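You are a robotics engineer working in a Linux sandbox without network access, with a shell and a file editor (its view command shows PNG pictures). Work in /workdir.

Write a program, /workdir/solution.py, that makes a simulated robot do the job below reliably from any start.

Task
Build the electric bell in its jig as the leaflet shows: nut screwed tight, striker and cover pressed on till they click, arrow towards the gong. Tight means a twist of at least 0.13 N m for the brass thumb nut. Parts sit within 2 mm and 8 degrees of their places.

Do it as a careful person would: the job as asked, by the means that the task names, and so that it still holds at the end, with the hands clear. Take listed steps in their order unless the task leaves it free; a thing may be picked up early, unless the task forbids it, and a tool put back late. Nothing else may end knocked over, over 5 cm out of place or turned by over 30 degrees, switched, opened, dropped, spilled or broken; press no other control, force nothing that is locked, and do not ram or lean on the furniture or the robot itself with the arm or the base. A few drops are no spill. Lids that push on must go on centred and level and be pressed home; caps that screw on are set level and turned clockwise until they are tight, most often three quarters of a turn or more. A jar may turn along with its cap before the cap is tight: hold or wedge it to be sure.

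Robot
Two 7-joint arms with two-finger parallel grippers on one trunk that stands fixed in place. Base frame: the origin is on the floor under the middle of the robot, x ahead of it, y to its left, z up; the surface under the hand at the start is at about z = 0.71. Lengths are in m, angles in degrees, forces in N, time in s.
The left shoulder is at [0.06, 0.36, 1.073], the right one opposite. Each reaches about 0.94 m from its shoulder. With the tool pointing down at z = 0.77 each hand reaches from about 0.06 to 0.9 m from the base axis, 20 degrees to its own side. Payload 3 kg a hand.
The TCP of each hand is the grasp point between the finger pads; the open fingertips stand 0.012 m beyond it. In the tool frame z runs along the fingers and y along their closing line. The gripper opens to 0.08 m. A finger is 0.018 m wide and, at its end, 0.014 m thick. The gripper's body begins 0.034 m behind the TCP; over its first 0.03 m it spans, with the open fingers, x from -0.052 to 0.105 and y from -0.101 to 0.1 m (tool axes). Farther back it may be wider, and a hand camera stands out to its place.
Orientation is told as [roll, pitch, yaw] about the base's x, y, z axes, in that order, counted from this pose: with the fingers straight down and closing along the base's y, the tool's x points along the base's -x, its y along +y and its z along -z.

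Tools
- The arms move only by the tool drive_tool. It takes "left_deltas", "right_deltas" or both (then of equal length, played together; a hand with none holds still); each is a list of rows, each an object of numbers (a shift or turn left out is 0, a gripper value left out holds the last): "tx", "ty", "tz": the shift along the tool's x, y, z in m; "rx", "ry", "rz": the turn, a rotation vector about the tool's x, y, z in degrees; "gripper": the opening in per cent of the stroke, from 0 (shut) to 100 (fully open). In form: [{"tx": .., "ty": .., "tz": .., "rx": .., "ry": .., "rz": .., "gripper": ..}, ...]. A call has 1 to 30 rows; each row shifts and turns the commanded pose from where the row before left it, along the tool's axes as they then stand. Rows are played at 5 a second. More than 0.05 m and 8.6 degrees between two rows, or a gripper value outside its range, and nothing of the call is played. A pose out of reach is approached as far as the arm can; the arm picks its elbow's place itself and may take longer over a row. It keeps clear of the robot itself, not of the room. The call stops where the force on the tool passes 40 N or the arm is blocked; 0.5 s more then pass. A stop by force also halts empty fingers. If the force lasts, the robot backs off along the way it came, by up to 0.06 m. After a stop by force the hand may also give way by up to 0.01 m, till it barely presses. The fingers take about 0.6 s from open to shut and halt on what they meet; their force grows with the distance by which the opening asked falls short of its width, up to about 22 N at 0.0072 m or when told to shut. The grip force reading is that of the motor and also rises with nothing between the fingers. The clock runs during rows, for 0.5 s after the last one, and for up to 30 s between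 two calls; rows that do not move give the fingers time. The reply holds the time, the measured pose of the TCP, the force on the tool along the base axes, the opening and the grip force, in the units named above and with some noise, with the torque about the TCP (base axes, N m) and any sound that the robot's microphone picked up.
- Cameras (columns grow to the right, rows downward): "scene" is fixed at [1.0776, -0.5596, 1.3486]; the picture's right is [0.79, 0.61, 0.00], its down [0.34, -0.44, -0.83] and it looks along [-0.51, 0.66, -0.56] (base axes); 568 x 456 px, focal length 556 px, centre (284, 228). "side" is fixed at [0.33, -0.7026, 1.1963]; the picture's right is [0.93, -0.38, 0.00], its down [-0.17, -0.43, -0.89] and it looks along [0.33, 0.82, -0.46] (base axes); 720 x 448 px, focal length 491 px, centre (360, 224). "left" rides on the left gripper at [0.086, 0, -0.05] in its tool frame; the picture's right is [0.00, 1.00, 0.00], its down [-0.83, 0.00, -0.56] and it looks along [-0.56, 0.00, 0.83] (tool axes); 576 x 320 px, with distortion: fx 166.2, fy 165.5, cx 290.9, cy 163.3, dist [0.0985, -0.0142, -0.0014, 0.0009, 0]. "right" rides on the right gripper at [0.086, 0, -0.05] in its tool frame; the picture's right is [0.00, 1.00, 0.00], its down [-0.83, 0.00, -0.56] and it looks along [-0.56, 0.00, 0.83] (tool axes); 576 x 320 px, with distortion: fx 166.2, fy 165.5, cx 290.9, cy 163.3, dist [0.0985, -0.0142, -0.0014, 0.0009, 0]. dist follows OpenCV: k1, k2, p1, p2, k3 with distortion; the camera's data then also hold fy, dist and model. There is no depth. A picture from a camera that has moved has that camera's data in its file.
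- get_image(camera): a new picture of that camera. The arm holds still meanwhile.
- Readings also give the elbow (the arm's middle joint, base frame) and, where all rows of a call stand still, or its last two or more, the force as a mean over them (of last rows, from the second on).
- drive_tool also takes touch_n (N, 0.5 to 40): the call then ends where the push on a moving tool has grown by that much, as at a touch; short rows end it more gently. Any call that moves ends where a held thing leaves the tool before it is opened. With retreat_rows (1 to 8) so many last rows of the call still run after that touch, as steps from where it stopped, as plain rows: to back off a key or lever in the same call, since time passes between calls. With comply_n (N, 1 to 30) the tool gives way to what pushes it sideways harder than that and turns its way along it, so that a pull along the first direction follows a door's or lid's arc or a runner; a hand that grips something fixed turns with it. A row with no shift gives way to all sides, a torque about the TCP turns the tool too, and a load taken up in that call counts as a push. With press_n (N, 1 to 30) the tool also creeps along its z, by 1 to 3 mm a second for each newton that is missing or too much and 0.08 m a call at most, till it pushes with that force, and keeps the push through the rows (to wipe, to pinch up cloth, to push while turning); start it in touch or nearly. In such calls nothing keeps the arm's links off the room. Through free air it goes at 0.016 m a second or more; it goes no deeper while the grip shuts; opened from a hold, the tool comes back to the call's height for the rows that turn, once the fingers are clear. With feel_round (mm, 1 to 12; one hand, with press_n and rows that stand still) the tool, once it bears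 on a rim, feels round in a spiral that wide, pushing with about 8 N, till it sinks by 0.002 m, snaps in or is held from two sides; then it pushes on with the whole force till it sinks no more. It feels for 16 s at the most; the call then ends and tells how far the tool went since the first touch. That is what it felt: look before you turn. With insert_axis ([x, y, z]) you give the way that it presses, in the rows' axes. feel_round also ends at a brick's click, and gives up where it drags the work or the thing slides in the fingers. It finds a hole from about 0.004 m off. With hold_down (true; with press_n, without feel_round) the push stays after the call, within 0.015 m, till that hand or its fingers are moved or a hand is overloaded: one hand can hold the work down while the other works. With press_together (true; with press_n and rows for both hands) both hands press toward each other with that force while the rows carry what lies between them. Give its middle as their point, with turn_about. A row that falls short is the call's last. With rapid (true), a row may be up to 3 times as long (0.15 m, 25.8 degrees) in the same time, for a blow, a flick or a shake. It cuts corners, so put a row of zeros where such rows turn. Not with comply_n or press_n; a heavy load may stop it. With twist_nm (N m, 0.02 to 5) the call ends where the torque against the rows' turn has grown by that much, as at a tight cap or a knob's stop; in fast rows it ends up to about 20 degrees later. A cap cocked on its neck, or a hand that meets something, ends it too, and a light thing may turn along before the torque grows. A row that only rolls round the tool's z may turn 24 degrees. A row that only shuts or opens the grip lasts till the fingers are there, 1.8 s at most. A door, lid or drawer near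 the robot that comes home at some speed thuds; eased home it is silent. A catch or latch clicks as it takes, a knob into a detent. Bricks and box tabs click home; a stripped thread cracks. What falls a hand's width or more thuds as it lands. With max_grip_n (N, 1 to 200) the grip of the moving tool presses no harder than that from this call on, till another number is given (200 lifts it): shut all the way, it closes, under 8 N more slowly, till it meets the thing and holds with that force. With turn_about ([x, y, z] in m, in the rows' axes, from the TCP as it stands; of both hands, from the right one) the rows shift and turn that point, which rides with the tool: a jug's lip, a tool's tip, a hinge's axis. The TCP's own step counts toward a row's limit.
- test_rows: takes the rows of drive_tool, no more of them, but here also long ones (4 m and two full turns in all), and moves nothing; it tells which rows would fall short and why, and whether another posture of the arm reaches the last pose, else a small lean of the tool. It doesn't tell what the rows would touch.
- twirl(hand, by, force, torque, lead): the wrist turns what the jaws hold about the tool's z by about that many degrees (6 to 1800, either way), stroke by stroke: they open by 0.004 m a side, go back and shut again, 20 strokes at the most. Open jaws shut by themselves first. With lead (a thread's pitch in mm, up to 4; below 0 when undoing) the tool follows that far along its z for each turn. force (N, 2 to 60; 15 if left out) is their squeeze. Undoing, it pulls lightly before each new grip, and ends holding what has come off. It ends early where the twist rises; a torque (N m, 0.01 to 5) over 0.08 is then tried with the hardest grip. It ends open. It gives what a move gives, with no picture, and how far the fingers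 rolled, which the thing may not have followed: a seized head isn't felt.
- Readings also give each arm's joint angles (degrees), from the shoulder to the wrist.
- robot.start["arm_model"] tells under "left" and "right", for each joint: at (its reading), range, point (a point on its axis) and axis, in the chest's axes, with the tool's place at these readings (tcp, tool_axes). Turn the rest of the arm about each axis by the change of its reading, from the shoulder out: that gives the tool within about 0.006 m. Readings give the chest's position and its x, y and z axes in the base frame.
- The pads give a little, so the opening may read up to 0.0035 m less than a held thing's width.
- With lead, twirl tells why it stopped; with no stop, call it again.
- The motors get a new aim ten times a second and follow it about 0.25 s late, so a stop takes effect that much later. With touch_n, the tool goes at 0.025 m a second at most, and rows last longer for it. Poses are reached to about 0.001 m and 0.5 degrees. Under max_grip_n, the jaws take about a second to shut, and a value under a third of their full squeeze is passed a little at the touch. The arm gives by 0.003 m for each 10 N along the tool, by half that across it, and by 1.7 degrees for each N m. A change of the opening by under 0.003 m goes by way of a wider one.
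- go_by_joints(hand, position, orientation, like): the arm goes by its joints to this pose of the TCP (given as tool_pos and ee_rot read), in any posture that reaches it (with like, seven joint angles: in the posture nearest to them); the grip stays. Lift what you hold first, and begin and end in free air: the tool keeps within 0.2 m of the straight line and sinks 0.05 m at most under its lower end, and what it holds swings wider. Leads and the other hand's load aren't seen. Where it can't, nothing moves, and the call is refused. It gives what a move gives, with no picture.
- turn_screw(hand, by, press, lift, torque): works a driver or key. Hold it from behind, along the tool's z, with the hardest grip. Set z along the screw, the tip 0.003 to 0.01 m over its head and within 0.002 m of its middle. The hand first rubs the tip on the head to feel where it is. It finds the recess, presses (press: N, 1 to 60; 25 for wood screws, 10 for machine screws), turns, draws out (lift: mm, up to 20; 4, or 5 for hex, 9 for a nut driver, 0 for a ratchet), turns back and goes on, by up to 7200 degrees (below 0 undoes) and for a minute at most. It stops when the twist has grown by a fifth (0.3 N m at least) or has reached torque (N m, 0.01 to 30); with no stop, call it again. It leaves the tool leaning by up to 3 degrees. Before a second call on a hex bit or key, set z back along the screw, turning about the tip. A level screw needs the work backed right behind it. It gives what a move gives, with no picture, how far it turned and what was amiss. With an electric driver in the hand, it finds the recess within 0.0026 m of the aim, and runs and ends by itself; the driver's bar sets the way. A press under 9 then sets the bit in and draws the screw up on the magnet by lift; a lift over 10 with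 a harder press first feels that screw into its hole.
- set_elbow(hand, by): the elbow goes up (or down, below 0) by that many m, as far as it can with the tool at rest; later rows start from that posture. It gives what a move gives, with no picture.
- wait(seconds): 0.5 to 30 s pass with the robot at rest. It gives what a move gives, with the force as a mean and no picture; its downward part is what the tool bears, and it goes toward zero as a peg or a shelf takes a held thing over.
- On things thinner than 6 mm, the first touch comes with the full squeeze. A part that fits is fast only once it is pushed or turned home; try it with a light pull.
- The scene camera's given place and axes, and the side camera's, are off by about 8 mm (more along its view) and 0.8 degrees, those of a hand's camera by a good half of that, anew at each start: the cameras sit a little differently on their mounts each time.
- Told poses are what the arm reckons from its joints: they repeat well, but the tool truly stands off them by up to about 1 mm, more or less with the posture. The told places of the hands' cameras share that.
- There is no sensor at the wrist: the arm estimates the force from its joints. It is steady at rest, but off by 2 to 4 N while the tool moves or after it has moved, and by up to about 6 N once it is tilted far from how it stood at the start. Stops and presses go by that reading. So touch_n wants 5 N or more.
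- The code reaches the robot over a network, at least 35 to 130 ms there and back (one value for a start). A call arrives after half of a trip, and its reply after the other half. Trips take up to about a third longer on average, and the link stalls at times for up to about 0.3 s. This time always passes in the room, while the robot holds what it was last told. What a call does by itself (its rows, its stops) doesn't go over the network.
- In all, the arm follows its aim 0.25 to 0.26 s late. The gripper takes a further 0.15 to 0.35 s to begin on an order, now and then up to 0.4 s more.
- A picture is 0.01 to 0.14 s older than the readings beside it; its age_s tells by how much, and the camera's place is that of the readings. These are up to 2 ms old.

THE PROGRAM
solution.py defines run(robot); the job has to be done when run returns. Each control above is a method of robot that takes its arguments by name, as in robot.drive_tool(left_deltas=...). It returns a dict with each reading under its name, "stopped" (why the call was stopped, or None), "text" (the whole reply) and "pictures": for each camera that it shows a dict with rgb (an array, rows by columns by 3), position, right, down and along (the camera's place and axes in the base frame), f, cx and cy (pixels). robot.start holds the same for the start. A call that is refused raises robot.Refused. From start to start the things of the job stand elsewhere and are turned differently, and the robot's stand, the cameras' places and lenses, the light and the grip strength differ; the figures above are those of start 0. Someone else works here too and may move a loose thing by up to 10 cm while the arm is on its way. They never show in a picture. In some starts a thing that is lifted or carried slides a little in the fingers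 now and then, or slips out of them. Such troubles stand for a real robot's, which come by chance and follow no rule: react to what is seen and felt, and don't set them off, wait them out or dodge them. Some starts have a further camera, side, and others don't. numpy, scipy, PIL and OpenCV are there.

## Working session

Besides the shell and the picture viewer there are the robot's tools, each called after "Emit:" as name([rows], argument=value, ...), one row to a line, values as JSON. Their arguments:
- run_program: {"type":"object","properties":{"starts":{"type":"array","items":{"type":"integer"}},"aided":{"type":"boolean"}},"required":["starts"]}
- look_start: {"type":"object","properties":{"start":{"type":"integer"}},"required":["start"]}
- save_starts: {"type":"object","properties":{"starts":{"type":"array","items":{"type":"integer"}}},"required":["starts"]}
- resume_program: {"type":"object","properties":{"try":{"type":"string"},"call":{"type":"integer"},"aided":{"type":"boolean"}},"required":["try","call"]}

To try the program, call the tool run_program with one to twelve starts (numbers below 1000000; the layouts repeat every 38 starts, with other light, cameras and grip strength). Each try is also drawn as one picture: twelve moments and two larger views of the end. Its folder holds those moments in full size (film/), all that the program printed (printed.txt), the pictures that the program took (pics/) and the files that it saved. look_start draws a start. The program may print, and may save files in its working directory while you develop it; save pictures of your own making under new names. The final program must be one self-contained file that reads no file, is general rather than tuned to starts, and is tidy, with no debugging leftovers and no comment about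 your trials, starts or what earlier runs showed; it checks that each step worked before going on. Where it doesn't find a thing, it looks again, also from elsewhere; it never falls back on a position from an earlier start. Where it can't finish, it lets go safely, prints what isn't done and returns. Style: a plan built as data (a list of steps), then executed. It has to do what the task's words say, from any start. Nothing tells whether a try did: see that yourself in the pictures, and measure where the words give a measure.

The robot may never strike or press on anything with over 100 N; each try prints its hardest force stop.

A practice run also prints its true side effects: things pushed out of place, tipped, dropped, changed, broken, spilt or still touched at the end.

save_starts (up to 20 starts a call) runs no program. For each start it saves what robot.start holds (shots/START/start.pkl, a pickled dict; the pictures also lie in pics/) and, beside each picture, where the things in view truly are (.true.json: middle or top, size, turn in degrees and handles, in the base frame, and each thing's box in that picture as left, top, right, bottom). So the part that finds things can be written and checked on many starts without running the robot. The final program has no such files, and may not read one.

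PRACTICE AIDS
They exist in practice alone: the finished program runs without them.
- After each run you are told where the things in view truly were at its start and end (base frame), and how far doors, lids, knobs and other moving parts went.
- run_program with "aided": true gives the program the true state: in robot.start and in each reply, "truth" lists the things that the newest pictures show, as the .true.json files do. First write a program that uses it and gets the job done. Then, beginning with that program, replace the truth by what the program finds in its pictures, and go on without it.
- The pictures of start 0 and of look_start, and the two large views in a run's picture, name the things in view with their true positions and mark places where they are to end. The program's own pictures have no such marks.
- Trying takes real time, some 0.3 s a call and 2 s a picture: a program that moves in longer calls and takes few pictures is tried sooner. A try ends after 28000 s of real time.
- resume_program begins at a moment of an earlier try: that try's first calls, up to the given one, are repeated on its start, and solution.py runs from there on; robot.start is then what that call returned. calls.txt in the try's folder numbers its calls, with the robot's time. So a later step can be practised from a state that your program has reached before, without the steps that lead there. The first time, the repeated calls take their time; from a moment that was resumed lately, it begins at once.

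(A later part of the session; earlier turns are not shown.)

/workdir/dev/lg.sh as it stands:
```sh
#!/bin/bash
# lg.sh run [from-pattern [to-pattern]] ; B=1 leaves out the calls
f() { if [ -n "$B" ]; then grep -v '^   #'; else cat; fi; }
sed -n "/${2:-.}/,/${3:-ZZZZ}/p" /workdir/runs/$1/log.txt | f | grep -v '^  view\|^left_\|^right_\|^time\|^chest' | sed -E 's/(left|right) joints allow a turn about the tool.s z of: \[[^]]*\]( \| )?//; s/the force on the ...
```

```bash
cd /workdir; dev/lg.sh 017_start9 'ADVANCE yoke' 'ADVANCE coil' | cut -c1-200; B=1 dev/lg.sh 017_start9 'ADVANCE coil' | cut -c1-160 | head -50
```

```text
ADVANCE yoke t59 found (array([83.2, 86.3, 15.2]), 0)
 move ('build_in', 'yoke', 'left')
 #35 t93 l drive n18 g80 -> [86.57 80.53 95.36] F[-1. 0. -0.] w80.2 gf0 j[36 52 -1] 
 #38 t99 l drive n17 g80 -> [77.47 84.22 95.96] F[0. -0. 0.] w80.2 gf0 j[23 53 16] 
 find yoke q1.45 seen 9314 [82.8 86.2 14.8] tilt 0 was [83.2 86.3 15.2] False
ADVANCE yoke t100 found (array([82.8, 86.2, 14.8]), 0)
 move ('build_in', 'yoke', 'left')
 grip cost 0.0 pinch 0 turn 180 lean 0 aside 0 gap 14 width 37.0 z [-0. 0. -1.]
 #41 t107 l drive n7 g51 -> [79.77 85.34 84.87] F[0. -1. 0.] w50.9 gf0 j[18 56 23] 
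 #42 t110 l drive n11 g51 {'touch_n': 12} -> [82.37 86.47 66.97] F[-1. -1. -0.] w50.9 gf0 j[12 62 32] 
 last look [-0.14 -0.07 0.34] [0.1 0.07 -0.09]
 #45 t116 l drive n15 g- {'touch_n': 7} -> [82.48 86.75 21.77] F[0. -1. -1.] w50.9 gf0 j[13 67 31] 
 #46 t117 l drive n1 g0 -> [82.48 86.75 21.77] F[0. -1. -1.] w36.9 gf24 j[13 67 31] 
 #47 t119 l drive n6 g- -> [82.47 86.27 66.67] F[-0. -1. -0.] w36.9 gf24 j[12 62 32] 
 #48 t124 l drive n19 g- -> [-30.25 -0.17 84.91] F[2. -2. -1.] w36.9 gf24 j[14 34 16] 
 #49 t126 l drive n1 g- {'touch_n': 12} -> [-29.54 0.2 45.71] F[0. -2. -0.] w36.9 gf24 j[16 39 14] 
 in hand [0.56 0.54 0.42 0.48 0.45]
 TRUE slip [-0. -0.2 -0.1] fit [0.2 -0.1 -0.4] tilt 0 mine 0 0
 seat seen off by [-0.21 -0.04 0.53] lean 0.09598077059455815
 #52 t129 l drive n2 g- -> [-29.54 0.11 40.01] F[1. -1. 1.] w36.9 gf24 j[16 40 14] 
 #53 t132 l drive n11 g- {'touch_n': 8} -> [-30.04 0.13 29.91] F[0. -0. 3.] w36.9 gf24 j[16 41 14] 
 inserted, left [-0.2 0.13 0.63]
 #54 t133 l drive n1 g44 -> [-29.74 0.53 27.91] F[1. -0. 1.] w45.6 gf7 j[16 42 14] 
 #55 t135 l drive n6 g- -> [-30.25 -0.55 73.11] F[1. -1. -2.] w45.6 gf7 j[15 36 16] 
ADVANCE yoke t134 found seated (array([-29.5, -0.1, 23. ]), 0)
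 #56 t137 l drive n2 g80 -> [-35.55 -3. 103.1 ] F[0. -1. -0.] w79.4 gf0 j[14 32 17] 
 #59 t142 l drive n17 g80 -> [-29.96 6.2 103.52] F[1. -1. -1.] w79.4 gf0 j[-3 37 34] 
 straighten [-3. 37. 34. 112. -32. 40. -139.] [30. 31. -0. 113. -0. 35. -160.] sweep 18.0 -16.0
 #60 t144 l go_by n0 g- {'position': [0.5914178353640436, 0.05316017994562559, 0.8277612655005171], 'orientation': [0.028375751735622894, 0.456812038257721, 169.93377477578608], 'like': [30.0282312111
 seat fit [-0.03] [0.45 0.01 -0.06] [1.29 -0.64 0.28] raw [0.34 -0.07 -0.03]
ADVANCE coil t145 found (array([24.1, 92.1, 10.2]), 0)
ADVANCE coil t145 found (array([24.1, 92.1, 10.2]), 0)
 move ('build_in', 'coil', 'left')
 find coil q1.68 seen 10412 [24. 92. 10.1] tilt 0 was [24.1 92.1 10.2] False
ADVANCE coil t157 found (array([24. , 92. , 10.1]), 0)
 move ('build_in', 'coil', 'left')
 grip cost 2.7 pinch 0 turn 0 lean -5 aside 0 gap 14 width 23.8 z [-0.05 0.07 -1. ]
 last look [-0.12 0.12 0.44] [-0.03 0.07 0.16]
 in hand [1.03 1.06 0.99 0.97 0.68]
 TRUE slip [-0. -0.4 -0.1] fit [-0.2 -0.2 -0.4] tilt 1 mine 0 1
 seat seen off by [-0.1 0.1 0.45] lean 4.7356337846899335
 inserted, left [0.72 0.19 27.64]
 felt, left [0.33 -1.17 5.64]
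ADVANCE coil t208 found seated (array([-29.4, 15.1, 25.8]), 0)
 seat fit [-0.41 -0.26 -0.44 -0.38 -0.37] [-0.43 0.9 -0.06] [2.01 0.66 88.46] raw [-0.65 0.58 0.48]
SETBACK the coil is not in its seat
ADVANCE coil t217 (array([-29.3, 15. , 25.3]), 0)
 find coil q1.05 seen 7337 [-9. 9.9 20.9] tilt 88 was [-29.3 15. 25.3] False
ADVANCE coil t227 found (array([-9. , 9.9, 20.9]), 89)
 move ('shift', 'coil', 'left')
 grip cost 1.6 pinch 0 turn 285 lean 65 aside 0 gap 14 width 26.5 z [0.41 -0.05 -0.91]
 last look [-0.12 0.11 0.42] [-0.06 0.06 0.37]
SETBACK the fingers met something on their way to the coil
ADVANCE coil t252 found (array([-9.1, 10. , 21.4]), 89)
 move ('shift', 'coil', 'left')
 straighten [67. 42. -37. 107. 36. 44. 59.] [32. 34. 0. 109. 1. 37. 81.] sweep 25.0 -21.0
 find coil q0.79 seen 7886 [-8.4 10. 20.5] tilt 89 was [-9.1 10. 21.4] False
ADVANCE coil t268 found (array([-8.4, 10. , 20.5]), 89)
 move ('shift', 'coil', 'left')
 grip cost 2.7 pinch 0 turn 90 lean 75 aside 0 gap 14 width 24.8 z [0.24 0.08 -0.97]
 last look [0.02 -0.09 0.19] [0.02 0.06 -0.22]
SETBACK the fingers met something on their way to the coil
ADVANCE coil t296 found (array([-8.4, 9.9, 20.6]), 89)
 move ('shift', 'coil', 'right')
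 find coil q0.94 seen 8628 [-5.3 7.9 21.3] tilt 88 was [-8.4 9.9 20.6] False
ADVANCE coil t322 found (array([-5.3, 7.9, 21.3]), 89)
 move ('shift', 'coil', 'right')
 grip cost 4.0 pinch 0 turn 180 lean -60 aside 0 gap 14 width 23.8 z [0.49 -0.13 -0.86]
 last look [-0.12 0.12 0.19] [0.02 0.14 -0.8 ]
SETBACK the fingers met something on their way to the coil
ADVANCE coil t347 found (array([-5.5, 8. , 21.5]), 89)
 move ('shift', 'coil', 'right')
 find coil q1.00 seen 8672 [-5.6 7.9 21.5] tilt 88 was [-5.5 8. 21.5] False
ADVANCE coil t362 found (array([-5.6, 7.9, 21.5]), 88)
 move ('shift', 'coil', 'left')
 find coil q0.86 seen 8143 [-6.5 8.3 21.2] tilt 89 was [-5.6 7.9 21.5] False
ADVANCE coil t396 found (array([-6.5, 8.3, 21.2]), 90)
 move ('shift', 'coil', 'left')
 grip cost 4.0 pinch 0 turn 120 lean 75 aside 0 gap 14 width 27.0 z [0.26 -0.19 -0.95]
 last look [0.08 0.01 0.19] [-0.05 -0.02 0.54]
 set down at [190. 0. 14.43] tilt 25.999999999999996
```

```bash
cd /workdir; dev/lg.sh 017_start26 'ADVANCE yoke' 'ADVANCE coil' | cut -c1-200 | awk '!/^ #/ || NR<32'; echo; echo;  dev/lg.sh 017_start11 'ADVANCE yoke' 'ADVANCE coil' | cut -c1-200 | grep -v '^ #.*g80'
```

```text
ADVANCE yoke t55 found (array([-25. , 97.2, 15.2]), 0)
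 move ('build_in', 'yoke', 'left')
 #35 t88 l drive n8 g80 -> [-26.2 88.91 98.95] F[-0. 0. -1.] w80.0 gf0 j[33 56 -7] 
 #38 t94 l drive n17 g80 -> [-33.5 99.5 99.17] F[0. 0. 1.] w80.0 gf0 j[21 58 10] 
 find yoke q1.52 seen 9255 [-25. 96.8 15.2] tilt 0 was [-25. 97.2 15.2] False
ADVANCE yoke t94 found (array([-25. , 96.8, 15.2]), 0)
 move ('build_in', 'yoke', 'left')
 grip cost 0.0 pinch 0 turn 0 lean 0 aside 0 gap 14 width 37.0 z [-0. 0. -1.]
 #41 t102 l drive n5 g51 -> [-29.48 98.14 86.07] F[-1. 0. 0.] w51.0 gf0 j[19 60 14] 
 #42 t104 l drive n7 g51 {'touch_n': 12} -> [-24.35 96.39 67.17] F[2. 0. 0.] w51.0 gf0 j[15 63 21] 
 last look [-0.02 -0.02 0.54] [0.02 0.02 0.2 ]
 #45 t109 l drive n15 g- {'touch_n': 7} -> [-24.39 96.91 22.07] F[-0. 0. 1.] w51.0 gf0 j[16 68 20] 
 #46 t110 l drive n1 g0 -> [-24.49 96.92 21.87] F[0. -0. 1.] w36.5 gf44 j[16 68 20] 
 #47 t112 l drive n6 g- -> [-24.65 96.29 66.97] F[-0. -0. -2.] w36.5 gf44 j[15 63 21] 
 #48 t115 l drive n11 g- -> [-29.53 -0.06 84.71] F[1. -0. 1.] w36.5 gf44 j[20 44 14] 
 #49 t117 l drive n1 g- {'touch_n': 12} -> [-28.97 -0.05 44.51] F[0. 2. -0.] w36.5 gf44 j[20 48 13] 
 in hand [0.71 0.69 0.21 0.08 0.13]
 find gong q0.09 seen 92 [238.3 41.1 30.4] tilt 93 was [280.7 -15.1 -6.2] True
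 TRUE slip [-0.5 -0.1 -0.6] fit [0. -0.1 -0.4] tilt 0 mine 0 0
 seat seen off by [0.23 -0.05 0.84] lean 0.16996811600316472
 #52 t123 l drive n2 g- -> [-29.26 -0.04 39.71] F[-0. -0. -0.] w36.5 gf44 j[20 49 13] 
 #53 t126 l drive n11 g- {'touch_n': 8} -> [-29.05 0.19 29.61] F[-1. 1. 3.] w36.5 gf44 j[21 50 12] 
 inserted, left [-0.26 0.21 0.44]
 #54 t127 l drive n1 g44 -> [-29.14 0.3 27.11] F[-1. 0. 2.] w45.5 gf9 j[21 50 12] 
 #55 t129 l drive n6 g- -> [-28.91 -0.03 73.21] F[0. -2. -1.] w45.5 gf8 j[20 45 13] 
ADVANCE yoke t128 found seated (array([-29. , -0.1, 23.3]), 0)
 #56 t131 l drive n2 g80 -> [-35.76 5.28 106.91] F[-0. 1. 1.] w79.5 gf0 j[19 41 14] 
 #59 t136 l drive n17 g80 -> [-23.66 5.69 106.63] F[-2. -0. -0.] w79.5 gf0 j[5 47 32] 
 straighten [5. 47. 32. 93. -31. 49. -140.] [32. 41. 0. 95. 0. 44. -158.] sweep 20.0 -17.0
 #60 t138 l go_by n0 g- {'position': [0.640827345360358, -0.003473367627224595, 0.830683776818003], 'orientation': [0.01938536696004286, 0.026885583409332576, 169.9484301495363], 'like': [32.019516321
 seat fit [-0.5] [0.82 0.02 -2.25] [-0.99 -2.71 -0.05] raw [0.62 -0.05 -1.59]
SETBACK the yoke is not in its seat
ADVANCE yoke t138 (array([-29.3, 0. , 22.5]), 0)
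 find yoke q0.15 seen 8202 [-44.8 3.2 28.7] tilt 9 was [-29.3 0. 22.5] False
 straighten [53. 50. -31. 78. 27. 69. 0.] [31. 46. 0. 78. 2. 65. 13.] sweep 15.0 -14.0
 find yoke q0.33 seen 16255 [-44.3 2.8 29.1] tilt 8 was [-29.3 0. 22.5] False
 find yoke q0.27 seen 26463 [-44.2 3. 28.6] tilt 8 was [-29.3 0. 22.5] False
SETBACK the yoke was not found
ADVANCE yoke t219 (array([-29.3, 0. , 22.5]), 0)
 find yoke q0.45 seen 8165 [-44.2 3.3 28.3] tilt 9 was [-29.3 0. 22.5] False
 find yoke q0.34 seen 14667 [-44.5 3.1 28.4] tilt 9 was [-29.3 0. 22.5] False
 find yoke q0.33 seen 23150 [-44.3 3.1 28. ] tilt 8 was [-29.3 0. 22.5] False
ADVANCE yoke t350 found (array([-44.3, 3.1, 28. ]), 8)
 move ('build_in', 'yoke', 'right')
 find yoke q0.34 seen 9370 [-43.9 3.3 28.3] tilt 10 was [-44.3 3.1 28. ] False
ADVANCE yoke t380 found (array([-43.9, 3.3, 28.3]), 10)
 move ('build_in', 'yoke', 'right')
 grip cost 1.3 pinch 0 turn 0 lean 0 aside -6 gap 14 width 37.0 z [0.18 0. -0.98]
 last look [-0.06 0.04 0.14] [0.01 -0.04 0.05]
 in hand [0.39 0.34 0.09 0.17 0.26]
 TRUE slip [-0. -0. 0.] fit [0.5 0.1 -0.4] tilt 1 mine 0 1
 seat seen off by [0.6 0.23 0.6 ] lean 0.29097593249874226
 inserted, left [-0.22 0.48 6.75]
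 felt, left [2.08 0.39 0.55]
ADVANCE yoke t420 found seated (array([-28.7, 0.2, 23.1]), 0)
 straighten [6. 46. 31. 94. -29. 48. -141.] [32. 41. 0. 95. 0. 44. -158.] sweep 17.0 -15.0
 seat fit [0.37] [0.79 0.65 0.16] [0.21 -1.78 0.24] raw [1.47 1.04 0.37]
ADVANCE coil t429 found (array([-155.6, 122.4, -5. ]), 0)


ADVANCE yoke t56 found (array([-214.2, 123.4, 7.7]), 22)
 move ('shift', 'yoke', 'right')
 #35 t89 l drive n12 g- -> [-127.55 -35.85 375.15] F[1. 1. 0.] w80.1 gf0 j[36 17 -3] 
 #36 t93 l go_by n0 g- {'position': [0.25, 0.62, 1.1], 'orientation': [3.1805546814635168e-15, -1.2722218725854067e-14, 39.99999999999999], 'like': [-53.81590953323835, -43.043763746767446, -0.0015727
 #37 t96 r go_by n0 g- {'position': [0.6, 0.0, 1.1], 'orientation': [0.0, -1.2722218725854067e-14, 0.0], 'like': [33.70704406119833, 16.894454705602257, 0.0006272457157020178, 91.74553161554286, 0.012
 find yoke q1.18 seen 8442 [-212.8 123. 7.6] tilt 21 was [-214.2 123.4 7.7] False
ADVANCE yoke t107 found (array([-212.8, 123. , 7.6]), 22)
 move ('shift', 'yoke', 'right')
 grip cost 1.0 pinch 0 turn 180 lean -45 aside 0 gap 14 width 37.0 z [-0.6 0.1 -0.8]
 #45 t124 r drive n28 g51 -> [-179.64 119.33 154.81] F[0. -0. -0.] w51.0 gf0 j[7 56 28] 
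 #46 t125 r drive n2 g51 -> [-179.93 118.71 89. ] F[-0. -0. 1.] w51.0 gf0 j[8 63 28] 
 #47 t127 r drive n1 g51 {'touch_n': 12} -> [-179.67 118.51 54.5 ] F[1. -0. -1.] w51.0 gf0 j[8 68 28] 
 last look [0. 0.1 0.01] [0.2 -0.2 0.55]
 #50 t132 r drive n16 g- {'touch_n': 7} -> [-206.61 122.73 19.37] F[0. -1. -0.] w51.0 gf0 j[13 76 27] 
 #51 t134 r drive n1 g0 -> [-206.61 122.73 19.17] F[-0. -1. 0.] w36.6 gf36 j[13 76 27] 
 #52 t136 r drive n6 g- -> [-205.58 123.1 63.27] F[-1. -1. -2.] w36.6 gf35 j[12 70 27] 
 set down at [150. 30. 15.08] tilt 6.799999999999955
 #53 t140 r drive n18 g- -> [152.64 35.76 84.73] F[-1. 0. -2.] w36.6 gf36 j[-25 60 37] 
 straighten [-25. 60. 37. 78. -10. 83. -140.] [1. 52. 1. 77. 19. 85. -156.] sweep 22.0 -18.0
 #54 t142 r go_by n0 g- {'position': [0.6710349973075554, -0.2802538736074304, 0.8094769051816834], 'orientation': [-0.17711957254322186, -38.323515172064006, 150.15984706793506], 'like': [1.033574380
 #55 t144 r drive n1 g- {'touch_n': 12} -> [153.4 35.37 46.73] F[-2. 0. -1.] w36.6 gf35 j[0 56 2] 
 in hand [0.32 0.3 0.31 0.1 0.25]
 TRUE slip [0.1 -0.3 0.5] fit [-0. -0.1 0. ] tilt 6 mine 7 7
 #58 t150 r drive n15 g- {'touch_n': 6} -> [153.93 36.22 27.83] F[-2. 1. 4.] w36.6 gf36 j[0 59 2] 
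 #59 t151 r drive n1 g47 -> [153.93 36.22 27.93] F[-2. 2. -1.] w46.6 gf0 j[0 59 2] 
 #60 t153 r drive n6 g- -> [168.39 59.72 60.92] F[-1. 0. -1.] w46.6 gf0 j[-1 60 2] 
ADVANCE yoke t153 found (array([150.6, 30.7, 16.5]), 7)
 move ('build_in', 'yoke', 'right')
 find yoke q1.45 seen 9408 [150.5 31. 14.9] tilt 0 was [150.6 30.7 16.5] False
ADVANCE yoke t163 found (array([150.5, 31. , 14.9]), 0)
 move ('build_in', 'yoke', 'right')
 grip cost 0.0 pinch 0 turn 0 lean 0 aside 0 gap 14 width 37.0 z [0. 0. -1.]
 #67 t170 r drive n7 g51 -> [153.23 29.76 84.91] F[-0. 0. -1.] w51.0 gf0 j[32 37 -25] 
 #68 t173 r drive n13 g51 {'touch_n': 12} -> [150.76 30.71 66.91] F[-0. -1. -1.] w51.0 gf0 j[43 44 -36] 
 last look [0.05 0.08 0.41] [0.12 0.02 -0.14]
 #71 t178 r drive n15 g- {'touch_n': 7} -> [151.04 30.54 21.41] F[-2. -1. 0.] w51.0 gf0 j[41 49 -33] 
 #72 t180 r drive n1 g0 -> [150.94 30.64 21.61] F[-2. -1. 0.] w36.7 gf36 j[41 49 -33] 
 #73 t182 r drive n6 g- -> [150.66 30.42 66.41] F[-1. -0. -1.] w36.7 gf36 j[43 44 -36] 
 #74 t186 r drive n19 g- -> [-28.68 -0.25 83.82] F[0. -0. -0.] w36.7 gf36 j[40 38 -16] 
 #75 t189 r drive n1 g- {'touch_n': 12} -> [-28.91 -0.13 44.92] F[-0. -0. 0.] w36.7 gf36 j[38 42 -14] 
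 in hand [0.3 0.29 0.23 0.04 0.18]
 TRUE slip [-0.1 0. 0.5] fit [0. 0. -0.3] tilt 0 mine 0 0
 seat seen off by [0.53 -0.1 0.46] lean 0.20849281520833404
 #78 t192 r drive n2 g- -> [-28.8 -0.32 39.12] F[-1. -1. -1.] w36.7 gf36 j[38 43 -14] 
 #79 t195 r drive n11 g- {'touch_n': 8} -> [-28.89 -0.39 29.22] F[-1. 1. 2.] w36.7 gf36 j[38 44 -13] 
 inserted, left [-0.28 -0.29 0.31]
 #80 t196 r drive n1 g44 -> [-28.68 -0.68 27.12] F[-1. -0. 0.] w45.6 gf7 j[38 44 -13] 
 #81 t198 r drive n6 g- -> [-28.66 -0.51 72.82] F[-1. -0. -0.] w45.6 gf7 j[38 39 -14] 
ADVANCE yoke t197 found seated (array([-28.8, -0.1, 23. ]), 0)
 seat fit [-0.19] [-0.64 0. -1.94] [0.01 -1.55 0.33] raw [-0.2 0.05 -1.72]
SETBACK the yoke is not in its seat
ADVANCE yoke t206 (array([-29.3, 0. , 22.5]), 0)
 #88 t214 r drive n30 g- -> [-116.53 -30.64 341.89] F[-1. -1. 1.] w79.6 gf0 j[51 19 -21] 
 #89 t216 r drive n4 g- -> [-128.19 -35.62 374.55] F[-0. 0. 0.] w79.6 gf0 j[56 18 -25] 
 #90 t220 r go_by n0 g- {'position': [0.3, -0.62, 1.1], 'orientation': [-3.1805546814635168e-15, -1.2722218725854067e-14, -39.99999999999999], 'like': [-47.25387640464878, -36.32897752590705, 0.002730
 #91 t223 l go_by n0 g- {'position': [0.6, 0.0, 1.1], 'orientation': [0.0, -1.2722218725854067e-14, 0.0], 'like': [33.7096106021044, 16.88908540621038, 0.00020557583612971513, 91.74773166356735, -0.00
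 find yoke q0.59 seen 793 [-205.1 22.1 32.1] tilt 125 was [-29.3 0. 22.5] False
 find yoke q0.26 seen 15277 [-35.6 -0. 20. ] tilt 99 was [-29.3 0. 22.5] False
ADVANCE yoke t260 found (array([-35.6, -0. , 20. ]), 100)
 move ('shift', 'yoke', 'right')
 #114 t278 l drive n12 g- -> [-127.95 -36.66 375.75] F[-0. 2. 1.] w80.1 gf0 j[34 17 -1] 
 #115 t282 l go_by n0 g- {'position': [0.25, 0.62, 1.1], 'orientation': [3.1805546814635168e-15, -1.2722218725854067e-14, 39.99999999999999], 'like': [-53.81590953323835, -43.043763746767446, -0.00157
 #116 t285 r go_by n0 g- {'position': [0.6, 0.0, 1.1], 'orientation': [0.0, -1.2722218725854067e-14, 0.0], 'like': [33.70704406119833, 16.894454705602257, 0.0006272457157020178, 91.74553161554286, 0.0
 find yoke q0.53 seen 9761 [-34.7 -0.3 23.9] tilt 73 was [-35.6 -0. 20. ] False
ADVANCE yoke t294 found (array([-34.7, -0.3, 23.9]), 74)
 move ('shift', 'yoke', 'right')
 grip cost 0.8 pinch 0 turn 180 lean -40 aside 0 gap 14 width 37.0 z [0.56 0. -0.83]
 #123 t310 r drive n17 g51 -> [-66.33 -0.12 115.26] F[-0. 0. 0.] w50.7 gf0 j[32 46 4] 
 #124 t311 r drive n1 g51 -> [-66.59 -1.05 90.75] F[0. 0. 0.] w50.7 gf0 j[32 48 4] 
 #125 t312 r drive n1 g51 {'touch_n': 12} -> [-66.55 -0.28 66.66] F[1. 1. 1.] w50.7 gf0 j[32 51 4] 
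 last look [0.09 -0.02 -0.53] [0.02 0.19 -0.71]
 #128 t318 r drive n16 g- {'touch_n': 7} -> [-41.49 -0.69 30. ] F[0. 1. -0.] w50.7 gf0 j[30 53 3] 
 #129 t319 r drive n1 g0 -> [-41.49 -0.69 30. ] F[-0. 1. 0.] w36.7 gf36 j[30 53 3] 
 #130 t321 r drive n6 g- -> [-41.47 -0.71 75.2 ] F[0. 1. -0.] w36.6 gf36 j[30 48 3] 
 set down at [150. 0. 15.08] tilt 6.799999999999955
 #131 t327 r drive n23 g- -> [150.12 2.27 84.13] F[-2. 1. -2.] w36.6 gf36 j[-14 50 27] 
 #132 t329 r drive n1 g- {'touch_n': 12} -> [150.29 3.58 43.93] F[-1. 1. -2.] w36.6 gf36 j[-13 55 26] 
 in hand [0.1 0.09 -0.25 -0.05 -0.26]
 TRUE slip [-2.9 -0.3 1.6] fit [-0.2 -0.1 -0.1] tilt 8 mine 7 7
 #135 t335 r drive n15 g- {'touch_n': 6} -> [149.92 3.94 23.93] F[-2. -1. 3.] w36.6 gf36 j[-13 57 25] 
 #136 t336 r drive n1 g47 -> [150.13 3.74 22.43] F[-2. -1. 0.] w46.6 gf0 j[-13 57 25] 
 #137 t338 r drive n6 g- -> [150.07 28.03 60.1 ] F[-1. 1. -1.] w46.6 gf0 j[-12 57 26] 
ADVANCE yoke t338 found (array([149.8, 0.5, 15.1]), 7)
 move ('build_in', 'yoke', 'right')
 find yoke q1.64 seen 9272 [149.8 -4.5 14.9] tilt 0 was [149.8 0.5 15.1] False
ADVANCE yoke t348 found (array([149.8, -4.5, 14.9]), 0)
 move ('build_in', 'yoke', 'right')
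 grip cost 0.0 pinch 0 turn 0 lean 0 aside 0 gap 14 width 37.0 z [-0. -0. -1.]
 #144 t354 r drive n5 g51 -> [152.62 -2.14 84.52] F[-1. -0. 0.] w50.7 gf0 j[-7 30 14] 
 #145 t356 r drive n10 g51 {'touch_n': 12} -> [149.65 -4.78 66.21] F[-0. -1. -0.] w50.7 gf0 j[-17 35 24] 
 last look [-0.03 0.07 0.32] [-0.05 0.03 -0.11]
 #148 t362 r drive n15 g- {'touch_n': 7} -> [150.02 -4.85 20.91] F[-1. -1. 0.] w50.7 gf0 j[-14 41 21] 
 #149 t364 r drive n1 g0 -> [150.02 -4.85 20.71] F[-1. -1. 1.] w36.7 gf36 j[-14 41 21] 
 #150 t366 r drive n6 g- -> [150.25 -4.28 65.51] F[-0. -1. -2.] w36.7 gf36 j[-17 35 24] 
 #151 t370 r drive n19 g- -> [-28.88 -0.25 85.42] F[0. -1. -0.] w36.7 gf36 j[14 37 11] 
 #152 t373 r drive n1 g- {'touch_n': 12} -> [-29.81 -0.03 44.52] F[-1. 0. -1.] w36.7 gf36 j[15 42 10] 
 in hand [0.5 0.4 0.17 -0.06 0.03]
 TRUE slip [0.2 0.1 0.9] fit [0.2 0. -0.3] tilt 0 mine 0 0
 seat seen off by [0.24 -0.23 0.51] lean 0.39119450470664974
 #155 t376 r drive n2 g- -> [-30.11 -0.72 39.22] F[-0. -1. -0.] w36.7 gf36 j[15 42 9] 
 #156 t378 r drive n11 g- {'touch_n': 8} -> [-30.5 -0.2 34.72] F[-0. -2. -1.] w36.7 gf36 j[15 43 9] stopped in row 10 (right hand): TOUCH
 #157 t380 r drive n7 g- {'touch_n': 10} -> [-29.49 -0.19 28.72] F[-2. -0. 5.] w36.7 gf35 j[15 44 9] 
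 inserted, left [0.18 0.16 0.54]
 #158 t382 r drive n1 g44 -> [-29.39 -0.19 28.72] F[-1. -1. 1.] w43.7 gf0 j[15 44 9] 
 #159 t384 r drive n6 g- -> [-29.26 -0.31 72.12] F[-0. -1. 1.] w43.7 gf0 j[14 38 10] 
ADVANCE yoke t383 found seated (array([-29.1, -0.3, 23. ]), 0)
 straighten [-4. 40. 30. 106. -29. 42. -148.] [24. 35. 0. 108. 0. 38. -166.] sweep 16.0 -14.0
 #164 t393 r go_by n0 g- {'position': [0.639697043224168, -0.09885499295281694, 0.8264467624387659], 'orientation': [-0.15082723383775531, -0.01123151006638808, -170.1338705051194], 'like': [24.187138
 seat fit [0.52] [0.42 -0. 0.55] [-0.05 -1.05 0.08] raw [0.81 -0.01 0.68]
ADVANCE coil t393 found (array([-195.8, -95.1, 9.8]), 0)
```

```bash
cd /workdir && wc -l src/*.py && ls
```

```text
   222 src/a_geo.py
    74 src/b_kit.py
    70 src/c_kin.py
   185 src/d_view.py
    70 src/e_map.py
   252 src/f_hand.py
   297 src/g_find.py
   280 src/h_grip.py
   205 src/i_bench.py
   368 src/j_job.py
  2023 total
dev
pics
runs
shots
solution.py
src
start0
tab.py
tab.txt
```

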